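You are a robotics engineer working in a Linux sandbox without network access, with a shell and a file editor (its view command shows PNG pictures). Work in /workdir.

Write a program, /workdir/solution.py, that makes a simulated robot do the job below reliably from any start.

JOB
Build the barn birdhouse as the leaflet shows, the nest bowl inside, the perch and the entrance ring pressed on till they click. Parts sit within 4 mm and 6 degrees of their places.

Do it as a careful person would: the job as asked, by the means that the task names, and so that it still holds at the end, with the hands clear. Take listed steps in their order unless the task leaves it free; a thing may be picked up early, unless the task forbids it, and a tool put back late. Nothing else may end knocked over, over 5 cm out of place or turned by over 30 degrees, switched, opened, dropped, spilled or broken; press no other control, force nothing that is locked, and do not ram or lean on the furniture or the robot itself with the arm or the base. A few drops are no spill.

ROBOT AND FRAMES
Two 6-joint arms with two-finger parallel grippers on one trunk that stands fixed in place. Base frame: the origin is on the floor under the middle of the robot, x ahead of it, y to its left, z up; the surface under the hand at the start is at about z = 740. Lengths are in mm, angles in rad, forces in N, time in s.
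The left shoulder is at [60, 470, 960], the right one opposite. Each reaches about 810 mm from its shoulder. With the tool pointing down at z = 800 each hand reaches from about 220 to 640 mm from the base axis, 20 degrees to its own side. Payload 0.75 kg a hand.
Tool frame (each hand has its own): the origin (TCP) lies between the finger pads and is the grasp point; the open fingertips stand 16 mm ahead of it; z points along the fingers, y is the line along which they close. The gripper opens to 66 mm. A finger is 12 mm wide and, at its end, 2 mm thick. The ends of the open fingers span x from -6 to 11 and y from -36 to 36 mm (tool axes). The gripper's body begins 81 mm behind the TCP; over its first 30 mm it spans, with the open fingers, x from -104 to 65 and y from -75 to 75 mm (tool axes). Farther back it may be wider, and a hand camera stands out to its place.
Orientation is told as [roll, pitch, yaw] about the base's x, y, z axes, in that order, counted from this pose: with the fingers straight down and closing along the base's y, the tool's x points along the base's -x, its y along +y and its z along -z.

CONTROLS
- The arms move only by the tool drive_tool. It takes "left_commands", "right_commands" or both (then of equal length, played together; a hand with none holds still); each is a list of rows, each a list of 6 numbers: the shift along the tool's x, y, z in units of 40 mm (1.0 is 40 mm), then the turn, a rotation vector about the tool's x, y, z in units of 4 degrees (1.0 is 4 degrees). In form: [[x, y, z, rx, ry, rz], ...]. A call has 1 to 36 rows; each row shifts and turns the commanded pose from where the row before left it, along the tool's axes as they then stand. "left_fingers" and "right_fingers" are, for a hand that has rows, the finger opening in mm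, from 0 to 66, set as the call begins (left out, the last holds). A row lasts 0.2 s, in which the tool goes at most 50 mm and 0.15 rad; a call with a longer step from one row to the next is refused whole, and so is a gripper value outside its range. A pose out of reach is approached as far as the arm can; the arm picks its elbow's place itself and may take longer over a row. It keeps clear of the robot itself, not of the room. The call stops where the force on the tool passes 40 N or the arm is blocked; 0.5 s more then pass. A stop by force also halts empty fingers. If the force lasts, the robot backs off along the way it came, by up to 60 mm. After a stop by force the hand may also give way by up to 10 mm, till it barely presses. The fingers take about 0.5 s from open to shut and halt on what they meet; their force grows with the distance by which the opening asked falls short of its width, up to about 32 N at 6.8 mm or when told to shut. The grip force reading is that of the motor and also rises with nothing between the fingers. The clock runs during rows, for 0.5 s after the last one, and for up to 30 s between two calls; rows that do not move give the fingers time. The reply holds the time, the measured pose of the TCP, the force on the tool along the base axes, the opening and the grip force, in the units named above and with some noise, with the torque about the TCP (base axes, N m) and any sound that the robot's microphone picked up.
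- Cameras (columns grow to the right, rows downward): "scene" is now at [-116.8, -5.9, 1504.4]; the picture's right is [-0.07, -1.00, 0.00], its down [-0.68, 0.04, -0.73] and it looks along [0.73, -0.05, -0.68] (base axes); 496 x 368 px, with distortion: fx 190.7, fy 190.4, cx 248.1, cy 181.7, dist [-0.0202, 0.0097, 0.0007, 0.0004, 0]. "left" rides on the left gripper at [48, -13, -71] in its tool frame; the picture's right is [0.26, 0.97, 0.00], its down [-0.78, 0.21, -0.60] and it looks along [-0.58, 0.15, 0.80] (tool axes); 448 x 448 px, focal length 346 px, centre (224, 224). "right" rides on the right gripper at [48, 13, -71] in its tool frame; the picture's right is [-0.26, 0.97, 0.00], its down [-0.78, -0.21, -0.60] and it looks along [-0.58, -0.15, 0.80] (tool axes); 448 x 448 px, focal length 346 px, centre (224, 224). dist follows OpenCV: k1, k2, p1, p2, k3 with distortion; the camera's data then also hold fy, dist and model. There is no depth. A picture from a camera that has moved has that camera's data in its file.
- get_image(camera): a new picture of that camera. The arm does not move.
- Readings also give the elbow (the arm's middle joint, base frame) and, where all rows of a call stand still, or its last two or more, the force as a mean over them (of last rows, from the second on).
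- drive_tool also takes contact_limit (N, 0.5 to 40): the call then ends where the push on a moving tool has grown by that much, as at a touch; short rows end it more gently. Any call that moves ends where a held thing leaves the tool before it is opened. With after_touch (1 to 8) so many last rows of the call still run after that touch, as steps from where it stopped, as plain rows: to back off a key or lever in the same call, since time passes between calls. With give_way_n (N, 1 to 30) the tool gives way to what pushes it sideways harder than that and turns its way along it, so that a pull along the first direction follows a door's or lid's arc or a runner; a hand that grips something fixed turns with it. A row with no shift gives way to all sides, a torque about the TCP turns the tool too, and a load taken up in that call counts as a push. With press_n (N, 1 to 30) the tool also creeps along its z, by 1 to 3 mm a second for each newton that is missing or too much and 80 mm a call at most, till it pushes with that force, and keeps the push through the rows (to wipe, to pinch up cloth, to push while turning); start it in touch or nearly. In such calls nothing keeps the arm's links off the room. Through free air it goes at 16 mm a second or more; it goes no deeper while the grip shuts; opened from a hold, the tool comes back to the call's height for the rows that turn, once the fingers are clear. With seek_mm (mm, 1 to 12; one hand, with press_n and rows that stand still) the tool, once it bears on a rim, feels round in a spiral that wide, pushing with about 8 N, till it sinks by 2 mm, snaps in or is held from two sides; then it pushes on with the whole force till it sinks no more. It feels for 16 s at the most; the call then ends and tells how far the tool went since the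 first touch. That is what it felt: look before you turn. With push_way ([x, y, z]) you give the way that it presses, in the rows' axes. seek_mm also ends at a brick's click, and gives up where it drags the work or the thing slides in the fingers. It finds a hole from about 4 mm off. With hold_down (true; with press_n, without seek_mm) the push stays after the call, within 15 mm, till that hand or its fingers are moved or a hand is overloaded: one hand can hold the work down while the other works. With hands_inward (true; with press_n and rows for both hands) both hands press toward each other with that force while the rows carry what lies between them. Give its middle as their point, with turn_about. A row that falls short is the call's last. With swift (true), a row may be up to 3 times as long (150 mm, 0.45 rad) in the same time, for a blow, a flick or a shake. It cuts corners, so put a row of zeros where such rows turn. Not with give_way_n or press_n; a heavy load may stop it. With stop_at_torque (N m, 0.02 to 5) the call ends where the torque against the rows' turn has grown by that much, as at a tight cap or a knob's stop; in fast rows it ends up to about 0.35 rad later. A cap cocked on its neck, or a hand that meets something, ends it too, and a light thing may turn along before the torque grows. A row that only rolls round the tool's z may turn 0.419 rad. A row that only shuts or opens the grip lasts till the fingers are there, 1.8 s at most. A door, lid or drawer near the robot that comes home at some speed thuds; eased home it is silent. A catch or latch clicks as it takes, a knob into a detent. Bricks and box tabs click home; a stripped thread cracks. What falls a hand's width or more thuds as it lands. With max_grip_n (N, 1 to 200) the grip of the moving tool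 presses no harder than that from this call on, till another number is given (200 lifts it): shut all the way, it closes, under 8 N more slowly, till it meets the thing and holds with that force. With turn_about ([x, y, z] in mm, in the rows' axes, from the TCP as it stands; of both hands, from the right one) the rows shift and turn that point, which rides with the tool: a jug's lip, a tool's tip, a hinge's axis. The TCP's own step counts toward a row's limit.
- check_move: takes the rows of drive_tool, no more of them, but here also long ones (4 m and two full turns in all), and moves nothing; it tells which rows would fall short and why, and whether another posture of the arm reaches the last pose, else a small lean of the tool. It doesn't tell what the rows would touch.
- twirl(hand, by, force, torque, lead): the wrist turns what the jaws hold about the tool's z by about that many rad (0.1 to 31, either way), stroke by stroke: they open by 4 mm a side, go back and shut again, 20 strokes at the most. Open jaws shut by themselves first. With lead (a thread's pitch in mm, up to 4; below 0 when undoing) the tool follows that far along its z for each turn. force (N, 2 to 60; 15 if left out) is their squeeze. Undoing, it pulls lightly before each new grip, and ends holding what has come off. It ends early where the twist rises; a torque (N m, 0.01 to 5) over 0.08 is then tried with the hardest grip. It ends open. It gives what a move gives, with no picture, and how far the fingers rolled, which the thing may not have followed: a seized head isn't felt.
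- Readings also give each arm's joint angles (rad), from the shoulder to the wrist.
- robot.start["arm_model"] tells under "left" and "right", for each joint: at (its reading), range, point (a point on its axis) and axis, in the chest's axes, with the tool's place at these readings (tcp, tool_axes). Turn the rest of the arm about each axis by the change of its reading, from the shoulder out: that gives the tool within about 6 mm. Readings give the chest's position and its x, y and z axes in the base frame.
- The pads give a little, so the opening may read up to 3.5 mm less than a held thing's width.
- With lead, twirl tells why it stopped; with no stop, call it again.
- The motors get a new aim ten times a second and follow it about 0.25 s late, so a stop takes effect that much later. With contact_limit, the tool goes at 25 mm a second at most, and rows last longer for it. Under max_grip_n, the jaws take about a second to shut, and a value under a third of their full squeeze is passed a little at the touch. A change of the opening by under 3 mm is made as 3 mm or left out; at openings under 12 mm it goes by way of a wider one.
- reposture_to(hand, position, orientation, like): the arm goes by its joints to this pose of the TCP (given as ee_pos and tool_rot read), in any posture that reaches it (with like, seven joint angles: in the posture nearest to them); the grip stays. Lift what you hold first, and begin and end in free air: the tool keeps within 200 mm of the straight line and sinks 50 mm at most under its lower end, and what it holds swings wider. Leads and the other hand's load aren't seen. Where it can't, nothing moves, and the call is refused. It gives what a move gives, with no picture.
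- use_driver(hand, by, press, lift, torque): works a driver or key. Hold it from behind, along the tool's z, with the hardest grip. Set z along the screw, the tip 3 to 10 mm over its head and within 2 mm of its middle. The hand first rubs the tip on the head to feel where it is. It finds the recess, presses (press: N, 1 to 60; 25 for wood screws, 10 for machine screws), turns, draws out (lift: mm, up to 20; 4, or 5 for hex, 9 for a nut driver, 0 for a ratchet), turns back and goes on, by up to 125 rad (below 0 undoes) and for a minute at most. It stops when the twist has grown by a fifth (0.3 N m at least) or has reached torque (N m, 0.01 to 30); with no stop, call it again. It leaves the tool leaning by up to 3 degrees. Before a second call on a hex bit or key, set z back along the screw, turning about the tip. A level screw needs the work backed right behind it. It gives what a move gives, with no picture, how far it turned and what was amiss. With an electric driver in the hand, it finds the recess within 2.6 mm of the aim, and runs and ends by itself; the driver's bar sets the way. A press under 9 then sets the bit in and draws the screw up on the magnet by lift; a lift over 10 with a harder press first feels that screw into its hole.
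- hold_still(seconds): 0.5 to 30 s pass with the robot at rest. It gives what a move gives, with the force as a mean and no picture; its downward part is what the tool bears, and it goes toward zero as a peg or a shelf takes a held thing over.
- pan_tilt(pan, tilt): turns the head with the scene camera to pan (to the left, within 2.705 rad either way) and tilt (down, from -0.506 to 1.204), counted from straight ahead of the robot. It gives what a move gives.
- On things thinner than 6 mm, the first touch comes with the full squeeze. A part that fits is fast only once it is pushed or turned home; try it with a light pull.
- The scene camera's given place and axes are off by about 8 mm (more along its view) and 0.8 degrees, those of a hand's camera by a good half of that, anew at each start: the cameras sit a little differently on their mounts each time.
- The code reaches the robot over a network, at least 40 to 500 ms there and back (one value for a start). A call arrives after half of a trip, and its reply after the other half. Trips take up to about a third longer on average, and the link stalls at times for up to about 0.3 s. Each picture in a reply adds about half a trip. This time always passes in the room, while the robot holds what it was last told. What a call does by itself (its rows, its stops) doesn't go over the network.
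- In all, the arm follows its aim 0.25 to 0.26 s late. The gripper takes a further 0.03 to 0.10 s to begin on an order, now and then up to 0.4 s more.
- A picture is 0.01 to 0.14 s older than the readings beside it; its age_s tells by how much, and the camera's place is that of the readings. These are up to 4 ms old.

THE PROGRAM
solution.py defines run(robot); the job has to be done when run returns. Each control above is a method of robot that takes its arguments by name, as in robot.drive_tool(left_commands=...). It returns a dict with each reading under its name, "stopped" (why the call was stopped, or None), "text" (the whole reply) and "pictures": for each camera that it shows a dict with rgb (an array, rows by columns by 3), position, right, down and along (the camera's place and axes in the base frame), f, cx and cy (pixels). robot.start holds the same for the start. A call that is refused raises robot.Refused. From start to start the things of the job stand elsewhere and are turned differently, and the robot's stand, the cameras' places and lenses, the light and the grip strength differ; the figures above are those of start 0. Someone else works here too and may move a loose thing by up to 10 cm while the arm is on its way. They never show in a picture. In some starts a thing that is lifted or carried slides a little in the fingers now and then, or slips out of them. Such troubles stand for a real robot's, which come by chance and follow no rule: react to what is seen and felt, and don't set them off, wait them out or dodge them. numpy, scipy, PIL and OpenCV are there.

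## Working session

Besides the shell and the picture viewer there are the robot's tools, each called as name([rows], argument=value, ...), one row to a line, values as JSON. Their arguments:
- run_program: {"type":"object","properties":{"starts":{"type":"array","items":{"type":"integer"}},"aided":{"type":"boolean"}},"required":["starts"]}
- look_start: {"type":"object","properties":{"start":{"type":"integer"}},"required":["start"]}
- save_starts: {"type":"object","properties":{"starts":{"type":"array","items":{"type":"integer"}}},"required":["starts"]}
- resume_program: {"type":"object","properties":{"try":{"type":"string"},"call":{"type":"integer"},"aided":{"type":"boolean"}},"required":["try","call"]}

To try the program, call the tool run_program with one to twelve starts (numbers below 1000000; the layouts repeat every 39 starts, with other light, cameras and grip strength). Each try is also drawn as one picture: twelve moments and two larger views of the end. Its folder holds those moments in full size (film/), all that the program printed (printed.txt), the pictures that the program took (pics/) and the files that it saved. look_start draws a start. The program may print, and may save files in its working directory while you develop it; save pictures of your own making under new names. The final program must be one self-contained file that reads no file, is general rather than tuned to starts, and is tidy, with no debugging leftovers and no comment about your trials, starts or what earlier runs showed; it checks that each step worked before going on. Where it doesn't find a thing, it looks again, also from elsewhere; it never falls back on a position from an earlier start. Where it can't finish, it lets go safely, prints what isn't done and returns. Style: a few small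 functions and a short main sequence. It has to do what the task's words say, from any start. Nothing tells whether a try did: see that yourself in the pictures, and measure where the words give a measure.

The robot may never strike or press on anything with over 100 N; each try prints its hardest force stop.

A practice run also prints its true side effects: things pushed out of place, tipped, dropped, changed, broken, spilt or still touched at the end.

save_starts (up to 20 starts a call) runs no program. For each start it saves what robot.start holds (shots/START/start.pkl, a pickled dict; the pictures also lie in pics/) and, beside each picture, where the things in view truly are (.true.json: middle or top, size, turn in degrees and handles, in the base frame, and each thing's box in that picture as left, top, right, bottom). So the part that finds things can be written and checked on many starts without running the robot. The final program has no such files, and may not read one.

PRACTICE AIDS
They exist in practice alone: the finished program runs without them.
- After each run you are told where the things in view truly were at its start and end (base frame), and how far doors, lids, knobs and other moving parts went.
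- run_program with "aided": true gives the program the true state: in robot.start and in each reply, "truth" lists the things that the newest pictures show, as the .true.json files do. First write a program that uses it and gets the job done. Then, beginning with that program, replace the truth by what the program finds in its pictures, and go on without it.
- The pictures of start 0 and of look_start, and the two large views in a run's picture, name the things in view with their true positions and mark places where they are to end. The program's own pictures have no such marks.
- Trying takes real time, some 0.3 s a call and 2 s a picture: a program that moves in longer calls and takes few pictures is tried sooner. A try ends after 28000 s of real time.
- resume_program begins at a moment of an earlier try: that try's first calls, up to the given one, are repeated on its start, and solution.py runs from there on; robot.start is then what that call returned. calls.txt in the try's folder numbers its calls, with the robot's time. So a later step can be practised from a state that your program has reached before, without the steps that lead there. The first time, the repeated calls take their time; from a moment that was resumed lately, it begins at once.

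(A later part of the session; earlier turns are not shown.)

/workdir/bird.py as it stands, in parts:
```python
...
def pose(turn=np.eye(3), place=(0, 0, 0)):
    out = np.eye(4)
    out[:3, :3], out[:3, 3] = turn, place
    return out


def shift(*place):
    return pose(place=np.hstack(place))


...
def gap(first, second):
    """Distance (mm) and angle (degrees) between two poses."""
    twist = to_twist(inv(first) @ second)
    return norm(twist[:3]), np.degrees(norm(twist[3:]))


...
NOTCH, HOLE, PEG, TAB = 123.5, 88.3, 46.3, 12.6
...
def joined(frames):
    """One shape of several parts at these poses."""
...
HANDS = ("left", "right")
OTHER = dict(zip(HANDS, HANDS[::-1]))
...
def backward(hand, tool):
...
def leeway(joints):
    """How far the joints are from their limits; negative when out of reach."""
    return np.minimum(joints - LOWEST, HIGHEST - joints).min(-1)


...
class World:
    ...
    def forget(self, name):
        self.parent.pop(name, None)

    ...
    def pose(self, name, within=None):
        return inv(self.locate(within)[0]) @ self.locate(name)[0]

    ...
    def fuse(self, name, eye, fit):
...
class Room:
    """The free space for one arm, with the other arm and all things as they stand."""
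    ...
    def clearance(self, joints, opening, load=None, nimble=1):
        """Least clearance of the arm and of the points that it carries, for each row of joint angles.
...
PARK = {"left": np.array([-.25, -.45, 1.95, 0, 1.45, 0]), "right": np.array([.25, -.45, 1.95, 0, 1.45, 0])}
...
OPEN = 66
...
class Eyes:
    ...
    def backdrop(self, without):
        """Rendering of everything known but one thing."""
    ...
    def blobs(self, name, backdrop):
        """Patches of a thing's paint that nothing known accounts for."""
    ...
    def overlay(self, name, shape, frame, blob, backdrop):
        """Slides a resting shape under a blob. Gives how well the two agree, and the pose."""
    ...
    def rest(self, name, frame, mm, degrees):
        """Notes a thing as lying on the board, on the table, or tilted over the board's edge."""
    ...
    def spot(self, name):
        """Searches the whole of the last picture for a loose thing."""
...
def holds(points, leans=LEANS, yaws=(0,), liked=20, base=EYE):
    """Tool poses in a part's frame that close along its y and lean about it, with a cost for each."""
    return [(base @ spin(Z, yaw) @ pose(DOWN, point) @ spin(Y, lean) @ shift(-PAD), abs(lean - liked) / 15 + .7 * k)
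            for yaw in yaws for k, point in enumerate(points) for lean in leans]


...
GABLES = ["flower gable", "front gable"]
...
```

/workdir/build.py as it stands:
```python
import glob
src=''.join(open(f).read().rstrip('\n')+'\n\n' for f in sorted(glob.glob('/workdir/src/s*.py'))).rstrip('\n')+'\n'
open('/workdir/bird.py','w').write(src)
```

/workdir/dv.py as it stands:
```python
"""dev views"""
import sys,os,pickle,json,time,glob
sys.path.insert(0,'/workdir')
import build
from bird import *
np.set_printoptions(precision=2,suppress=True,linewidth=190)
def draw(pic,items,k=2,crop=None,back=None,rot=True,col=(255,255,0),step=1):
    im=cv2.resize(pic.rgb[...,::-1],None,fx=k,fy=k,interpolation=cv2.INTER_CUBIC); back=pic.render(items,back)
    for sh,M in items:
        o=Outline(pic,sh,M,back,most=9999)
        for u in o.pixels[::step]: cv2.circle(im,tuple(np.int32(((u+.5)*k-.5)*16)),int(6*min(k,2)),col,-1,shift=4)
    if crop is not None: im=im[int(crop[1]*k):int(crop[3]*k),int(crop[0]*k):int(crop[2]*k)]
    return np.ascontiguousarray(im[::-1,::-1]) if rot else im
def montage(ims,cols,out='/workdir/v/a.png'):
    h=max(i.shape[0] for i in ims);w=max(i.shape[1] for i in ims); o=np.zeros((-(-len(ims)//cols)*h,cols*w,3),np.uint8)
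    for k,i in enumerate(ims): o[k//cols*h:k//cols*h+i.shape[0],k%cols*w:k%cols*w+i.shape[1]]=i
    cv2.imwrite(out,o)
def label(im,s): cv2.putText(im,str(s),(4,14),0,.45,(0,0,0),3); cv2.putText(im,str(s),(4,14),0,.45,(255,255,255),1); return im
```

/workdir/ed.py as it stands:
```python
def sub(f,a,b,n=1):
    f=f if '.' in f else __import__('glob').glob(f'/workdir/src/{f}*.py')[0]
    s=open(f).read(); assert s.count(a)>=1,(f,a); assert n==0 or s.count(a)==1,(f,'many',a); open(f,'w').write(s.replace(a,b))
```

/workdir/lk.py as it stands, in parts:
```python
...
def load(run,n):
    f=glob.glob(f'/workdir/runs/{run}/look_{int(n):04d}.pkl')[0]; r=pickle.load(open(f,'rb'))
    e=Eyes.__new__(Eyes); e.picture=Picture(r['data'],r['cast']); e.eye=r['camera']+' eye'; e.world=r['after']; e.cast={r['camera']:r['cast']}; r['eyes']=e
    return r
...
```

View /workdir/v/a.png

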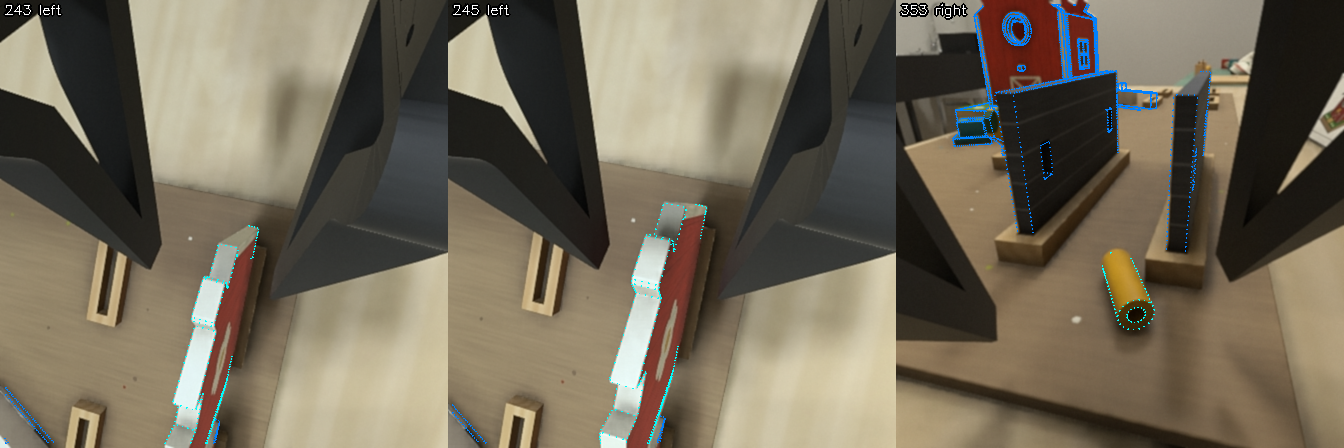

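```bash
cd /workdir; ls runs/029_start67/look_036*; cat > t9.py <<'E'
from lk import *
ims=[]
for f in sorted(glob.glob('runs/029_start67/look_036[3-9]*')):
    r=load('029_start67',int(f[-8:-4])); e=r['eyes']; e.world=w=r['before']; print(r['n'],r['camera'],w.parent.get('floor','-'))
    w.forget('floor'); bd=e.backdrop('floor'); bl=e.blobs('floor',bd); print([(round(a),p.round()) for a,p,_ in bl])
    im=e.picture.rgb[...,::-1].copy(); im[e.picture.classes==PAINT['green']]=(255,0,255); ims.append(cv2.resize(im[80:280,150:350],None,fx=2,fy=2))
montage(ims,3)
E
python t9.py
```

```text
runs/029_start67/look_0362.pkl
runs/029_start67/look_0365.pkl
runs/029_start67/look_0367.pkl
runs/029_start67/look_0369.pkl
365 scene board
[(5949, array([320., -39., 761.]))]
367 scene -
[(6163, array([318., -41., 761.]))]
369 scene -
[(6352, array([324., -34., 761.]))]
```

View /workdir/v/a.png

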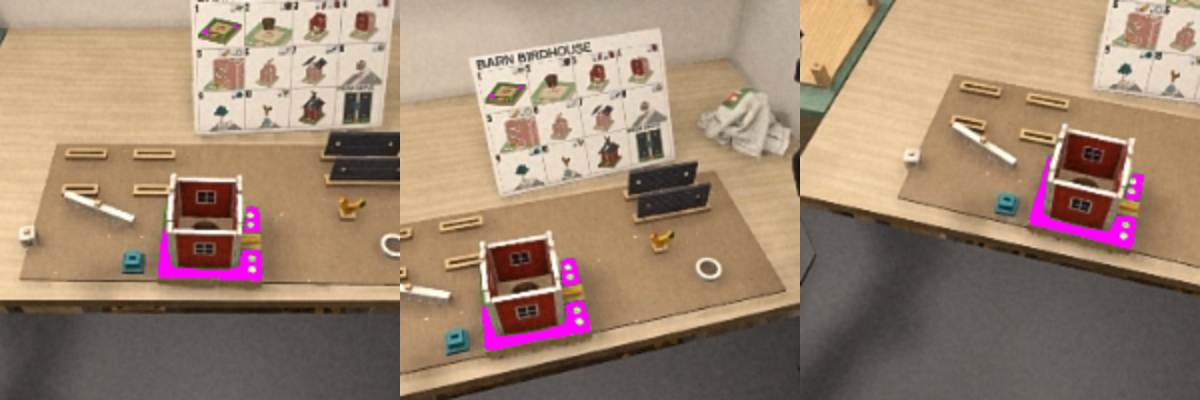

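```bash
cd /workdir; cat > t9.py <<'E'
from lk import *
for n in (365,367,369):
    r=load('029_start67',n); e=r['eyes']; e.world=w=r['before']; name='floor'
    mounted={p:w.base[p] for p,h in w.parent.items() if h==name}; shape=joined({name:EYE,**mounted})
    w.forget(name); bd=e.backdrop(name)
    for _,place,blob in e.blobs(name,bd):
        starts=[shift(place[:2],BOARD)@rest for rest in LOOSE[name][2]]
        laid=sorted([e.overlay(name,shape,s,blob,bd) for s in starts],key=lambda i:-i[0])
        for agree,F in laid[:3]:
            e.rest(name,F,15,8); fit=e.fit(name,bd,shape); G=w.pose(e.eye)@fit.frame
            print(n,round(agree,2),F[:3,3].round(),round(np.degrees(np.arctan2(F[1,0],F[0,0]))),'->',G[:3,3].round(),round(np.degrees(np.arctan2(G[1,0],G[0,0]))),f'q{fit.quality:.2f} n{fit.count} f{fit.fill:.2f}'); w.forget(name)
E
python t9.py
```

```text
365 0.42 [349. -28. 772.] 0 -> [360. -17. 773.] -2 q0.37 n348 f0.44
365 0.39 [368. -34. 772.] -105 -> [346. -15. 767.] -94 q0.19 n338 f0.29
365 0.37 [358. -16. 772.] -15 -> [359. -19. 774.] -5 q0.32 n334 f0.43
367 0.48 [351. -29. 772.] 0 -> [358. -20. 774.] -3 q0.38 n334 f0.45
367 0.39 [350. -24. 772.] 75 -> [357. -22. 774.] 85 q0.25 n337 f0.37
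367 0.36 [367. -37. 772.] -105 -> [375. -23. 776.] -93 q0.24 n338 f0.30
369 0.49 [354. -22. 772.] 0 -> [361. -13. 773.] -2 q0.38 n330 f0.44
369 0.39 [371. -24. 772.] -105 -> [372. -19. 778.] -97 q0.18 n348 f0.29
369 0.36 [351. -38. 772.] 165 -> [361. -15. 773.] 177 q0.31 n357 f0.40
```

```bash
cd /workdir; python - <<'E'
from ed import sub
# spot keeps what was known
sub('s7','''        """Searches the whole of the last picture for a loose thing."""
        world = self.world
''','''        """Searches the whole of the last picture for a loose thing. One that isn't found keeps its last place."""
        world = self.world
        former = world.pose(name) if name in world.parent else None
''')
sub('s7','''            world.fuse(name, self.eye, fit)
        return score > .45''','''            world.fuse(name, self.eye, fit)
        elif former is not None:
            self.rest(name, former, 8, 4)
        return score > .45''')
# pinch
sub('s8','''# For the parts that click: the middle of the squeeze, how far the fingers stay back from it, their opening and leans.
PINCHES = {"perch": ((0, -73, PEG), 7, OPEN, [15]), "ring": ((0, -61, HOLE), 21, 42, range(20, 51, 5))}''','''# For the parts that click: the middle of the squeeze, how far the fingers stay back from it, their opening,
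# their width at the click, and the leans.
PINCHES = {"perch": ((0, -73, PEG), 7, OPEN, 43, [15]), "ring": ((0, -61, HOLE), 21, 42, 19, range(-50, 51, 5))}''')
sub('s8','(point, short, opening, leans), options','(point, short, opening, _, leans), options')
sub('s8','holds([(0, 0, 0)], leans, liked=50, base=shift(point))):','holds([(0, 0, 0)], leans, (0, 180), 50, shift(point))):')
E
python build.py; cat > t9.py <<'E'
from lk import *
for run,name,hands in (('029_start39','ring',['left']),('029_start40','ring',['left']),('029_start75','ring',['left']),('029_start42','perch',HANDS),('029_start44','perch',HANDS)):
    n=[int(l[1:].split()[0]) for l in open(f'runs/{run}/log.txt') if 'no room' in l and l[0]=='['][0]
    n=max(int(f[-8:-4]) for f in glob.glob(f'runs/{run}/look_*') if int(f[-8:-4])<=n)
    w=load(run,n)['after']; point,short,opening,_,leans=PINCHES[name]; out=[]
    for hand in hands:
      for yaw in (0,180):
       for lean in leans:
        g=holds([(0,0,0)],[lean],[yaw],base=shift(point))[0][0]@shift(0,0,-short); T=w.pose('floor')@g; j=backward(hand,[T@shift(0,0,-b) for b in range(0,61,10)])
        room=Room(w,hand,[name]+GABLES[1:]*(name=='perch'),PARK[OTHER[hand]] if len(hands)>1 else None)
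        c=room.clearance(j,opening).min()
        if leeway(j).min()>-.05 and c>-4: out.append(f"{hand[0]}{yaw}/{lean}:{leeway(j).min():.2f},{c:.1f}")
    print(run,*out)
for n in (231,278,289):
    r=load('029_start71',n); e=r['eyes']; e.world=w=r['before']; F=w.pose('floor'); t=time.time(); print(n,e.spot('floor'),np.round(gap(F,w.pose('floor')),1),time.time()-t)
E
python t9.py
```

```text
029_start39 l0/-50:0.37,-1.7 l0/-45:0.38,-0.8 l0/-40:0.39,0.8 l0/-35:0.35,0.7 l0/-30:0.28,0.6 l0/-25:0.18,-0.1 l0/-20:0.07,-0.3 l180/15:-0.04,-0.8 l180/20:0.10,-0.5 l180/25:0.21,-0.2 l180/30:0.30,-0.3 l180/35:0.37,-0.5 l180/40:0.39,-1.3 l180/45:0.38,-1.4 l180/50:0.37,-2.5
029_start40 l0/-50:0.37,-1.6 l0/-45:0.38,-0.5 l0/-40:0.38,1.7 l0/-35:0.35,2.0 l0/-30:0.27,1.7 l0/-25:0.17,0.1 l0/-20:0.05,1.0 l180/20:0.09,-1.0 l180/25:0.20,1.4 l180/30:0.30,1.1 l180/35:0.37,-0.3 l180/40:0.38,-0.7 l180/45:0.38,-2.3 l180/50:0.37,-1.3
029_start75 l0/-50:0.30,-1.2 l0/-45:0.30,-0.8 l0/-40:0.25,1.0 l0/-35:0.20,2.0 l0/-30:0.13,2.0 l0/-25:0.04,1.2 l180/20:-0.03,1.0 l180/25:0.07,1.2 l180/30:0.15,1.0 l180/35:0.22,0.9 l180/40:0.27,-1.1 l180/45:0.30,-1.8 l180/50:0.29,-2.1
029_start42 r180/15:0.53,4.4
029_start44 r180/15:0.52,4.4
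231 False [0. 0.] 1.190361499786377
278 False [0. 0.] 1.2360758781433105
289 False [0. 0.] 1.2381541728973389
```

```bash
cd /workdir && wc -l src/*.py && cat src/s1*.py src/s2*.py
```

```text
   78 src/s1_geometry.py
  232 src/s2_shapes.py
  220 src/s3_vision.py
   72 src/s4_kinematics.py
  148 src/s5_world.py
  195 src/s6_arm.py
  168 src/s7_eyes.py
  236 src/s8_plan.py
  126 src/s9_scout.py
  472 src/sa_build.py
   15 src/sb_main.py
 1962 total
"""Builds the barn birdhouse with two arms and their hand cameras."""
import contextlib
import copy
import functools
import heapq
import itertools

import cv2
import numpy as np
from scipy.spatial.distance import cdist
from scipy.spatial.transform import Rotation

# ---------------------------------------------------------------- geometry

EYE = np.eye(4)
X, Y, Z = np.eye(3)
norm = np.linalg.norm
inv = np.linalg.inv


class Trouble(Exception):
    """A step did not work out."""


def pose(turn=np.eye(3), place=(0, 0, 0)):
    out = np.eye(4)
    out[:3, :3], out[:3, 3] = turn, place
    return out


def shift(*place):
    return pose(place=np.hstack(place))


def spin(axis, degrees):
    return pose(Rotation.from_rotvec(np.radians(degrees) * unit(axis)).as_matrix())


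def unit(vector):
    return np.asarray(vector, float) / (norm(vector, axis=-1, keepdims=True) + 1e-12)


def carry(frame, points):
    return np.asarray(points, float) @ frame[:3, :3].T + frame[:3, 3]


def to_pose(twist):
    return pose(cv2.Rodrigues(np.array(twist[3:], float))[0], twist[:3])


def to_twist(frame):
    return np.r_[frame[:3, 3], Rotation.from_matrix(frame[:3, :3]).as_rotvec()]


def about(point, motion):
    return shift(point) @ motion @ shift(-np.asarray(point, float))


def adjoint(frame):
    """Maps a small motion given in the frame to the same motion in its parent."""
    turn = frame[:3, :3]
    return np.block([[turn, np.cross(frame[:3, 3], turn.T).T], [np.zeros((3, 3)), turn]])


def gap(first, second):
    """Distance (mm) and angle (degrees) between two poses."""
    twist = to_twist(inv(first) @ second)
    return norm(twist[:3]), np.degrees(norm(twist[3:]))


def between(first, second, share):
    return first @ to_pose(to_twist(inv(first) @ second) * share)


def spread(mm, degrees):
    """Covariance of a pose from its standard deviations."""
    return np.diag(np.r_[np.ones(3) * mm, np.ones(3) * np.radians(degrees)] ** 2)


# ---------------------------------------------------------------- the kit's shapes

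UPRIGHT = spin(X, 90)
SLOPE = 30
EAVE = np.array([58, 105.4])
UPHILL = np.array([-np.cos(np.radians(SLOPE)), np.sin(np.radians(SLOPE))])
OUTWARD = np.array([UPHILL[1], -UPHILL[0]])
NOTCH, HOLE, PEG, TAB = 123.5, 88.3, 46.3, 12.6


def rect(width, height, x=0, y=0):
    return np.array([[-1, -1], [1, -1], [1, 1], [-1, 1]]) * [width / 2, height / 2] + [x, y]


def circle(radius, x=0, y=0, corners=28):
    angle = np.arange(corners) * 2 * np.pi / corners
    return np.c_[x + radius * np.cos(angle), y + radius * np.sin(angle)]


def mirrored(half):
    return np.vstack([half, (np.array(half) * [-1, 1])[::-1]])


def level(outline, z):
    return np.c_[outline, np.full(len(outline), float(z))]


class Shape:
    """Painted faces and sampled edges for the cameras, boxes for clearance."""

    def __init__(self, *boxes):
        self.faces, self.edges = [], np.zeros((0, 3, 3))
        self.boxes = np.array(boxes, float).reshape(-1, 2, 3)

    def edge(self, start, end, facing=np.zeros(3)):
        count = max(1, round(norm(end - start) / 2))
        points = start + np.outer((np.arange(count) + .5) / count, end - start)
        rows = np.stack(np.broadcast_arrays(points, unit(end - start), facing), 1)
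        self.edges = np.concatenate([self.edges, rows])

    def loop(self, corners):
        for start, end in zip(corners, np.roll(corners, -1, 0)):
            self.edge(start, end)
        return self

    def face(self, outline, z, paint, frame=EYE, holes=()):
        loops = [carry(frame, level(loop, z)) for loop in [outline, *holes]]
        self.faces.append((loops, paint))
        for corners in loops:
            self.loop(corners)
        return self

    def skirt(self, low, high, paint, frame=EYE):
        low, high = carry(frame, low), carry(frame, high)
        for i in range(len(low)):
            self.faces.append(([np.array([low[i - 1], low[i], high[i], high[i - 1]])], paint))
            before, after = unit(low[i - 1] - low[i - 2]), unit(low[i] - low[i - 1])
            rounded = before @ after > .9
            facing = unit(np.cross(before + after, high[i - 1] - low[i - 1]))
            self.edge(low[i - 1], high[i - 1], facing * rounded)
        return self

    def prism(self, outline, z0, z1, paint, side=None, frame=EYE, holes=(), ends=((), ())):
        self.face(outline, z0, paint, frame, [*holes, *ends[0]])
        self.face(outline, z1, paint, frame, [*holes, *ends[1]])
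        for loop in [outline, *holes]:
            self.skirt(level(loop, z0), level(loop, z1), side or paint, frame)
        return self

    def pit(self, outline, z0, z1, paint):
        return self.skirt(level(outline, z0), level(outline, z1), paint).face(outline, z1, paint)

    def decal(self, outline, paint, layer=1, holes=()):
        for side in (-1, 1):
            self.face(outline, side * (4 + .03 * layer), paint, UPRIGHT, holes)
        return self

    def hull(self):
        """Points on the boxes' surfaces, to test the clearance of a carried part."""
        grids = [itertools.product(*[np.linspace(a, b, 2 + int((b - a) / 14)) for a, b in box.T])
                 for box in self.boxes]
        return np.array(list(itertools.chain(*grids)))


def floor_shape():
    slots = [rect(72.7, 8.7, 0, s * 54) for s in (-1, 1)] + [rect(8.7, 56.7, s * 54) for s in (-1, 1)]
    shape = Shape([(-80, -100, -26), (80, 80, 0)])
    lawn, seat = rect(160, 180, 0, -10), circle(22.6)
    shape.face(lawn, 0, "green", holes=slots + [seat]).pit(lawn, 0, -26, "wood")
    for slot in slots:
        shape.pit(slot, 0, -13, "shade")
    shape.pit(seat, 0, -14, "wood").face(rect(100, 100), .03, "wood", holes=[seat])
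    return shape.face(rect(32, 41.6, 0, -79.2), .03, "wood")


def wall_shape():
    outline = mirrored([(27, -TAB), (28, 1 - TAB), (28, 0), (49.5, 0), (49.5, 103.5)])
    shape = Shape([(-49.5, -4, 0), (49.5, 4, 103.5)], [(-28, -4, -TAB), (28, 4, 0)])
    shape.prism(outline, -4, 4, "red", "white", UPRIGHT).decal(rect(35, 35, 0, 60.4), "white")
    for a in (-1, 1):
        shape.decal(rect(4.2, 103.5, a * 47.4, 51.75), "white")
        for b in (-1, 1):
            shape.decal(rect(14, 14, a * 8, 60.4 + b * 8), "navy", 2)
    return shape


def gable_shape(front):
    roof = [(0, 0), (17, 0), (17, 10), (18, 11), (31.7, 11), (32.7, 10), (32.7, 0), (58.3, 0)]
    half = [(35, -TAB), (36, 1 - TAB), (36, 0), (58, 0)]
    half += [EAVE + s * UPHILL + h * OUTWARD for s, h in roof] + [(7.5, NOTCH)]
    boxes = [[(-58, -4, 0), (58, 4, 108)], [(-36, -4, -TAB), (36, 4, 0)], [(-48, -4, 108), (48, 4, NOTCH)],
             [(7.5, -4, NOTCH), (40, 4, 133)], [(-40, -4, NOTCH), (-7.5, 4, 133)]]
    if front:
        boxes += [[(-16, -10, HOLE - 16), (16, -4, HOLE + 16)], [(-3, -13, PEG - 3), (3, -4, PEG + 3)]]
    holes = [circle(14, 0, HOLE)] if front else []
    shape = Shape(*boxes).prism(mirrored(half), -4, 4, "red", "white", UPRIGHT, holes)
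    for side in (-1, 1):
        shape.decal(rect(4.6, 104, side * 55.7, 52), "white")
    if front:
        shape.prism(circle(17.1, 0, HOLE), 4.03, 10, "wood", frame=UPRIGHT, holes=holes)
        shape.prism(circle(3, 0, PEG, 16), 4.03, 12.8, "wood", frame=UPRIGHT)
    return shape


def panel_shape():
    holes = [rect(9.7, 16.3, side * 54.2, 4.2) for side in (-1, 1)]
    return Shape([(-76, -4, -37), (76, 4, 37)]).prism(rect(152, 74), -4, 4, "navy", None, UPRIGHT, holes)


def beam_shape():
    shape = Shape([(-7, -76, 0), (7, 76, 24)], [(-7, -49, -4), (7, 49, 0)], [(-5, -5, 24), (5, 5, 35)])
    shape.prism(rect(14, 152), 0, 24, "white").pit(rect(14, 98), 0, -4, "white")
    return shape.prism(rect(10, 10), 24.03, 35, "wood")


def cupola_shape():
    socket = rect(10.8, 10.8)
    shape = Shape([(-14, -14, 0), (14, 14, 28)], [(-5, -5, 28), (5, 5, 35)])
    shape.prism(rect(28, 28), 0, 28, "white", ends=([socket], [])).pit(socket, 0, 11, "shade")
    return shape.prism(rect(10, 10), 28.03, 35, "wood")


def hat_shape():
    socket, slot = rect(10.6, 10.6), rect(12.8, 6.6)
    shape = Shape([(-19, -19, 0), (19, 19, 7.5)], [(-13, -13, 7.5), (13, 13, 23.5)])
    shape.prism(rect(38, 38), 0, 7.5, "teal", ends=([socket], [])).pit(socket, 0, 7.5, "deep")
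    shape.prism(rect(26, 26), 7.53, 23.5, "teal", ends=([], [slot]))
    return shape.pit(slot, 23.5, 10.5, "deep")


def vane_shape():
    outline = [(4.2, -12.7), (6, -10.9), (6, 0), (9, 0), (9, 3.7), (7, 6.7), (16.5, 14.8), (17.8, 29),
               (23.6, 31.7), (16.7, 40.3), (11.5, 40.5), (7, 33), (4.2, 23.5), (-6, 24), (-13, 33),
               (-17.5, 38.7), (-25.4, 32.5), (-23.7, 18.3), (-14.8, 13.4), (-7, 6.7), (-9, 3.7), (-9, 0),
               (-6, 0), (-6, -10.9), (-4.2, -12.7)]
    shape = Shape([(-25, -3, 13), (23, 3, 40)], [(-9, -3, 0), (9, 3, 13)], [(-6, -3, -12.7), (6, 3, 0)])
    return shape.prism(np.array(outline), -3, 3, "yellow", frame=UPRIGHT)


def ring_shape():
    shape = Shape([(-24, -10, -6), (24, 10, 6)], [(-10, -24, -6), (10, 24, 6)], [(-18, -18, -6), (18, 18, 6)])
    return shape.prism(circle(24), -6, 6, "white", holes=[circle(17.3)])


def perch_shape():
    rim, socket, cap = circle(6.5, corners=20), circle(3.3, corners=16), circle(5, corners=20)
    shape = Shape([(-6, -6, -18), (6, 6, 18)]).face(rim, -18, "yellow", holes=[socket])
    shape.skirt(level(rim, -18), level(rim, 16.5), "yellow").pit(socket, -18, -8, "ochre")
    return shape.skirt(level(rim, 16.5), level(cap, 18), "yellow").face(cap, 18, "yellow")


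def bowl_shape():
    foot, rim, lining = circle(21.3), circle(27.8), circle(18.7)
    shape = Shape([(-26, -12, 13), (26, 12, 34)], [(-12, -26, 13), (12, 26, 34)], [(-20, -20, 0), (20, 20, 34)])
    shape.faces += Shape().skirt(level(lining, 5), level(rim * .96, 34.3), "brown").faces
    shape.skirt(level(foot, 13), level(foot, 0), "brown").face(lining, 5, "lining")
    return shape.skirt(level(foot, 13), level(rim, 34.3), "brown").loop(level(rim, 34.3))


def finger_section(opening, side, z):
    """The four corners of a finger's cross-section at z in the tool's frame."""
    share = (16 - z) / 51
    back, front, inner, outer = np.array([-1.2, 8.8, 0, 1.8]) + share * np.array([-18.2, 10.1, 4.9, 22.6])
    corners = np.array([(back, inner), (front, inner), (front, outer), (back, outer)])
    return level((corners + [0, opening / 2]) * [1, side], z)


def fingers_shape(opening):
    shape = Shape()
    for side in (-1, 1):
        tip, middle, root = [finger_section(opening, side, z) for z in (16, -30, -62)]
        shape.skirt(tip, middle, "black").face(tip[:, :2], 16, "black")
        shape.faces += Shape().skirt(middle, root, "black").faces
    return shape


def board_shape():
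    """The project board with its racks, and the leaflet behind it."""
    shape = Shape([(-170, -400, -6), (170, 400, 0)]).face(rect(340, 800), 0, "board")
    for name, size in RACKS.items():
        x, y = RACKED[name][:2, 3]
        shape.prism(rect(*size, x, y), .03, 12, "wood")
        shape.boxes = np.r_[shape.boxes, [level(rect(*size, x, y), 0)[[0, 2]] + [[0, 0, 0], [0, 0, 12]]]]
    steps = [[(near + 28 * k, -20 - half, 67 * k - 6), (400, half - 20, 67 * k + 61)]
             for k in range(4) for near, half in ((200, 230), (218, 310))]
    shape.boxes = np.r_[shape.boxes, steps]
    return shape


def joined(frames):
    """One shape of several parts at these poses."""
    shape = Shape()
    for name, frame in frames.items():
        part = SHAPES[name]
        shape.faces += [([carry(frame, loop) for loop in loops], paint) for loops, paint in part.faces]
        shape.edges = np.r_[shape.edges, part.edges @ frame[:3, :3].T + np.outer([1, 0, 0], frame[:3, 3])]
    return shape


TABLE, BOARD = 740, 746
RACKED = {name: shift(x, y, z) @ spin(Z, yaw) for name, x, y, z, yaw in [
    ("far wall", 30, 322, TAB, -90), ("near wall", 30, 178, TAB, -90),
    ("flower gable", 130, 325, TAB, -90), ("front gable", 130, 180, TAB, -90),
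    ("first panel", 60, -255, 37, -90), ("second panel", 130, -255, 37, -90), ("vane", -25, -202, 12.7, 90)]}
RACKS = {"far wall": (25, 73), "near wall": (25, 73), "flower gable": (25, 89), "front gable": (25, 89),
         "first panel": (25, 169), "second panel": (25, 169), "vane": (23, 29)}
SHAPES = {
    "floor": floor_shape(), "bowl": bowl_shape(), "far wall": wall_shape(), "near wall": wall_shape(),
    "flower gable": gable_shape(False), "front gable": gable_shape(True), "perch": perch_shape(),
    "ring": ring_shape(), "beam": beam_shape(), "first panel": panel_shape(), "second panel": panel_shape(),
    "cupola": cupola_shape(), "hat": hat_shape(), "vane": vane_shape(), "board": board_shape()}
```

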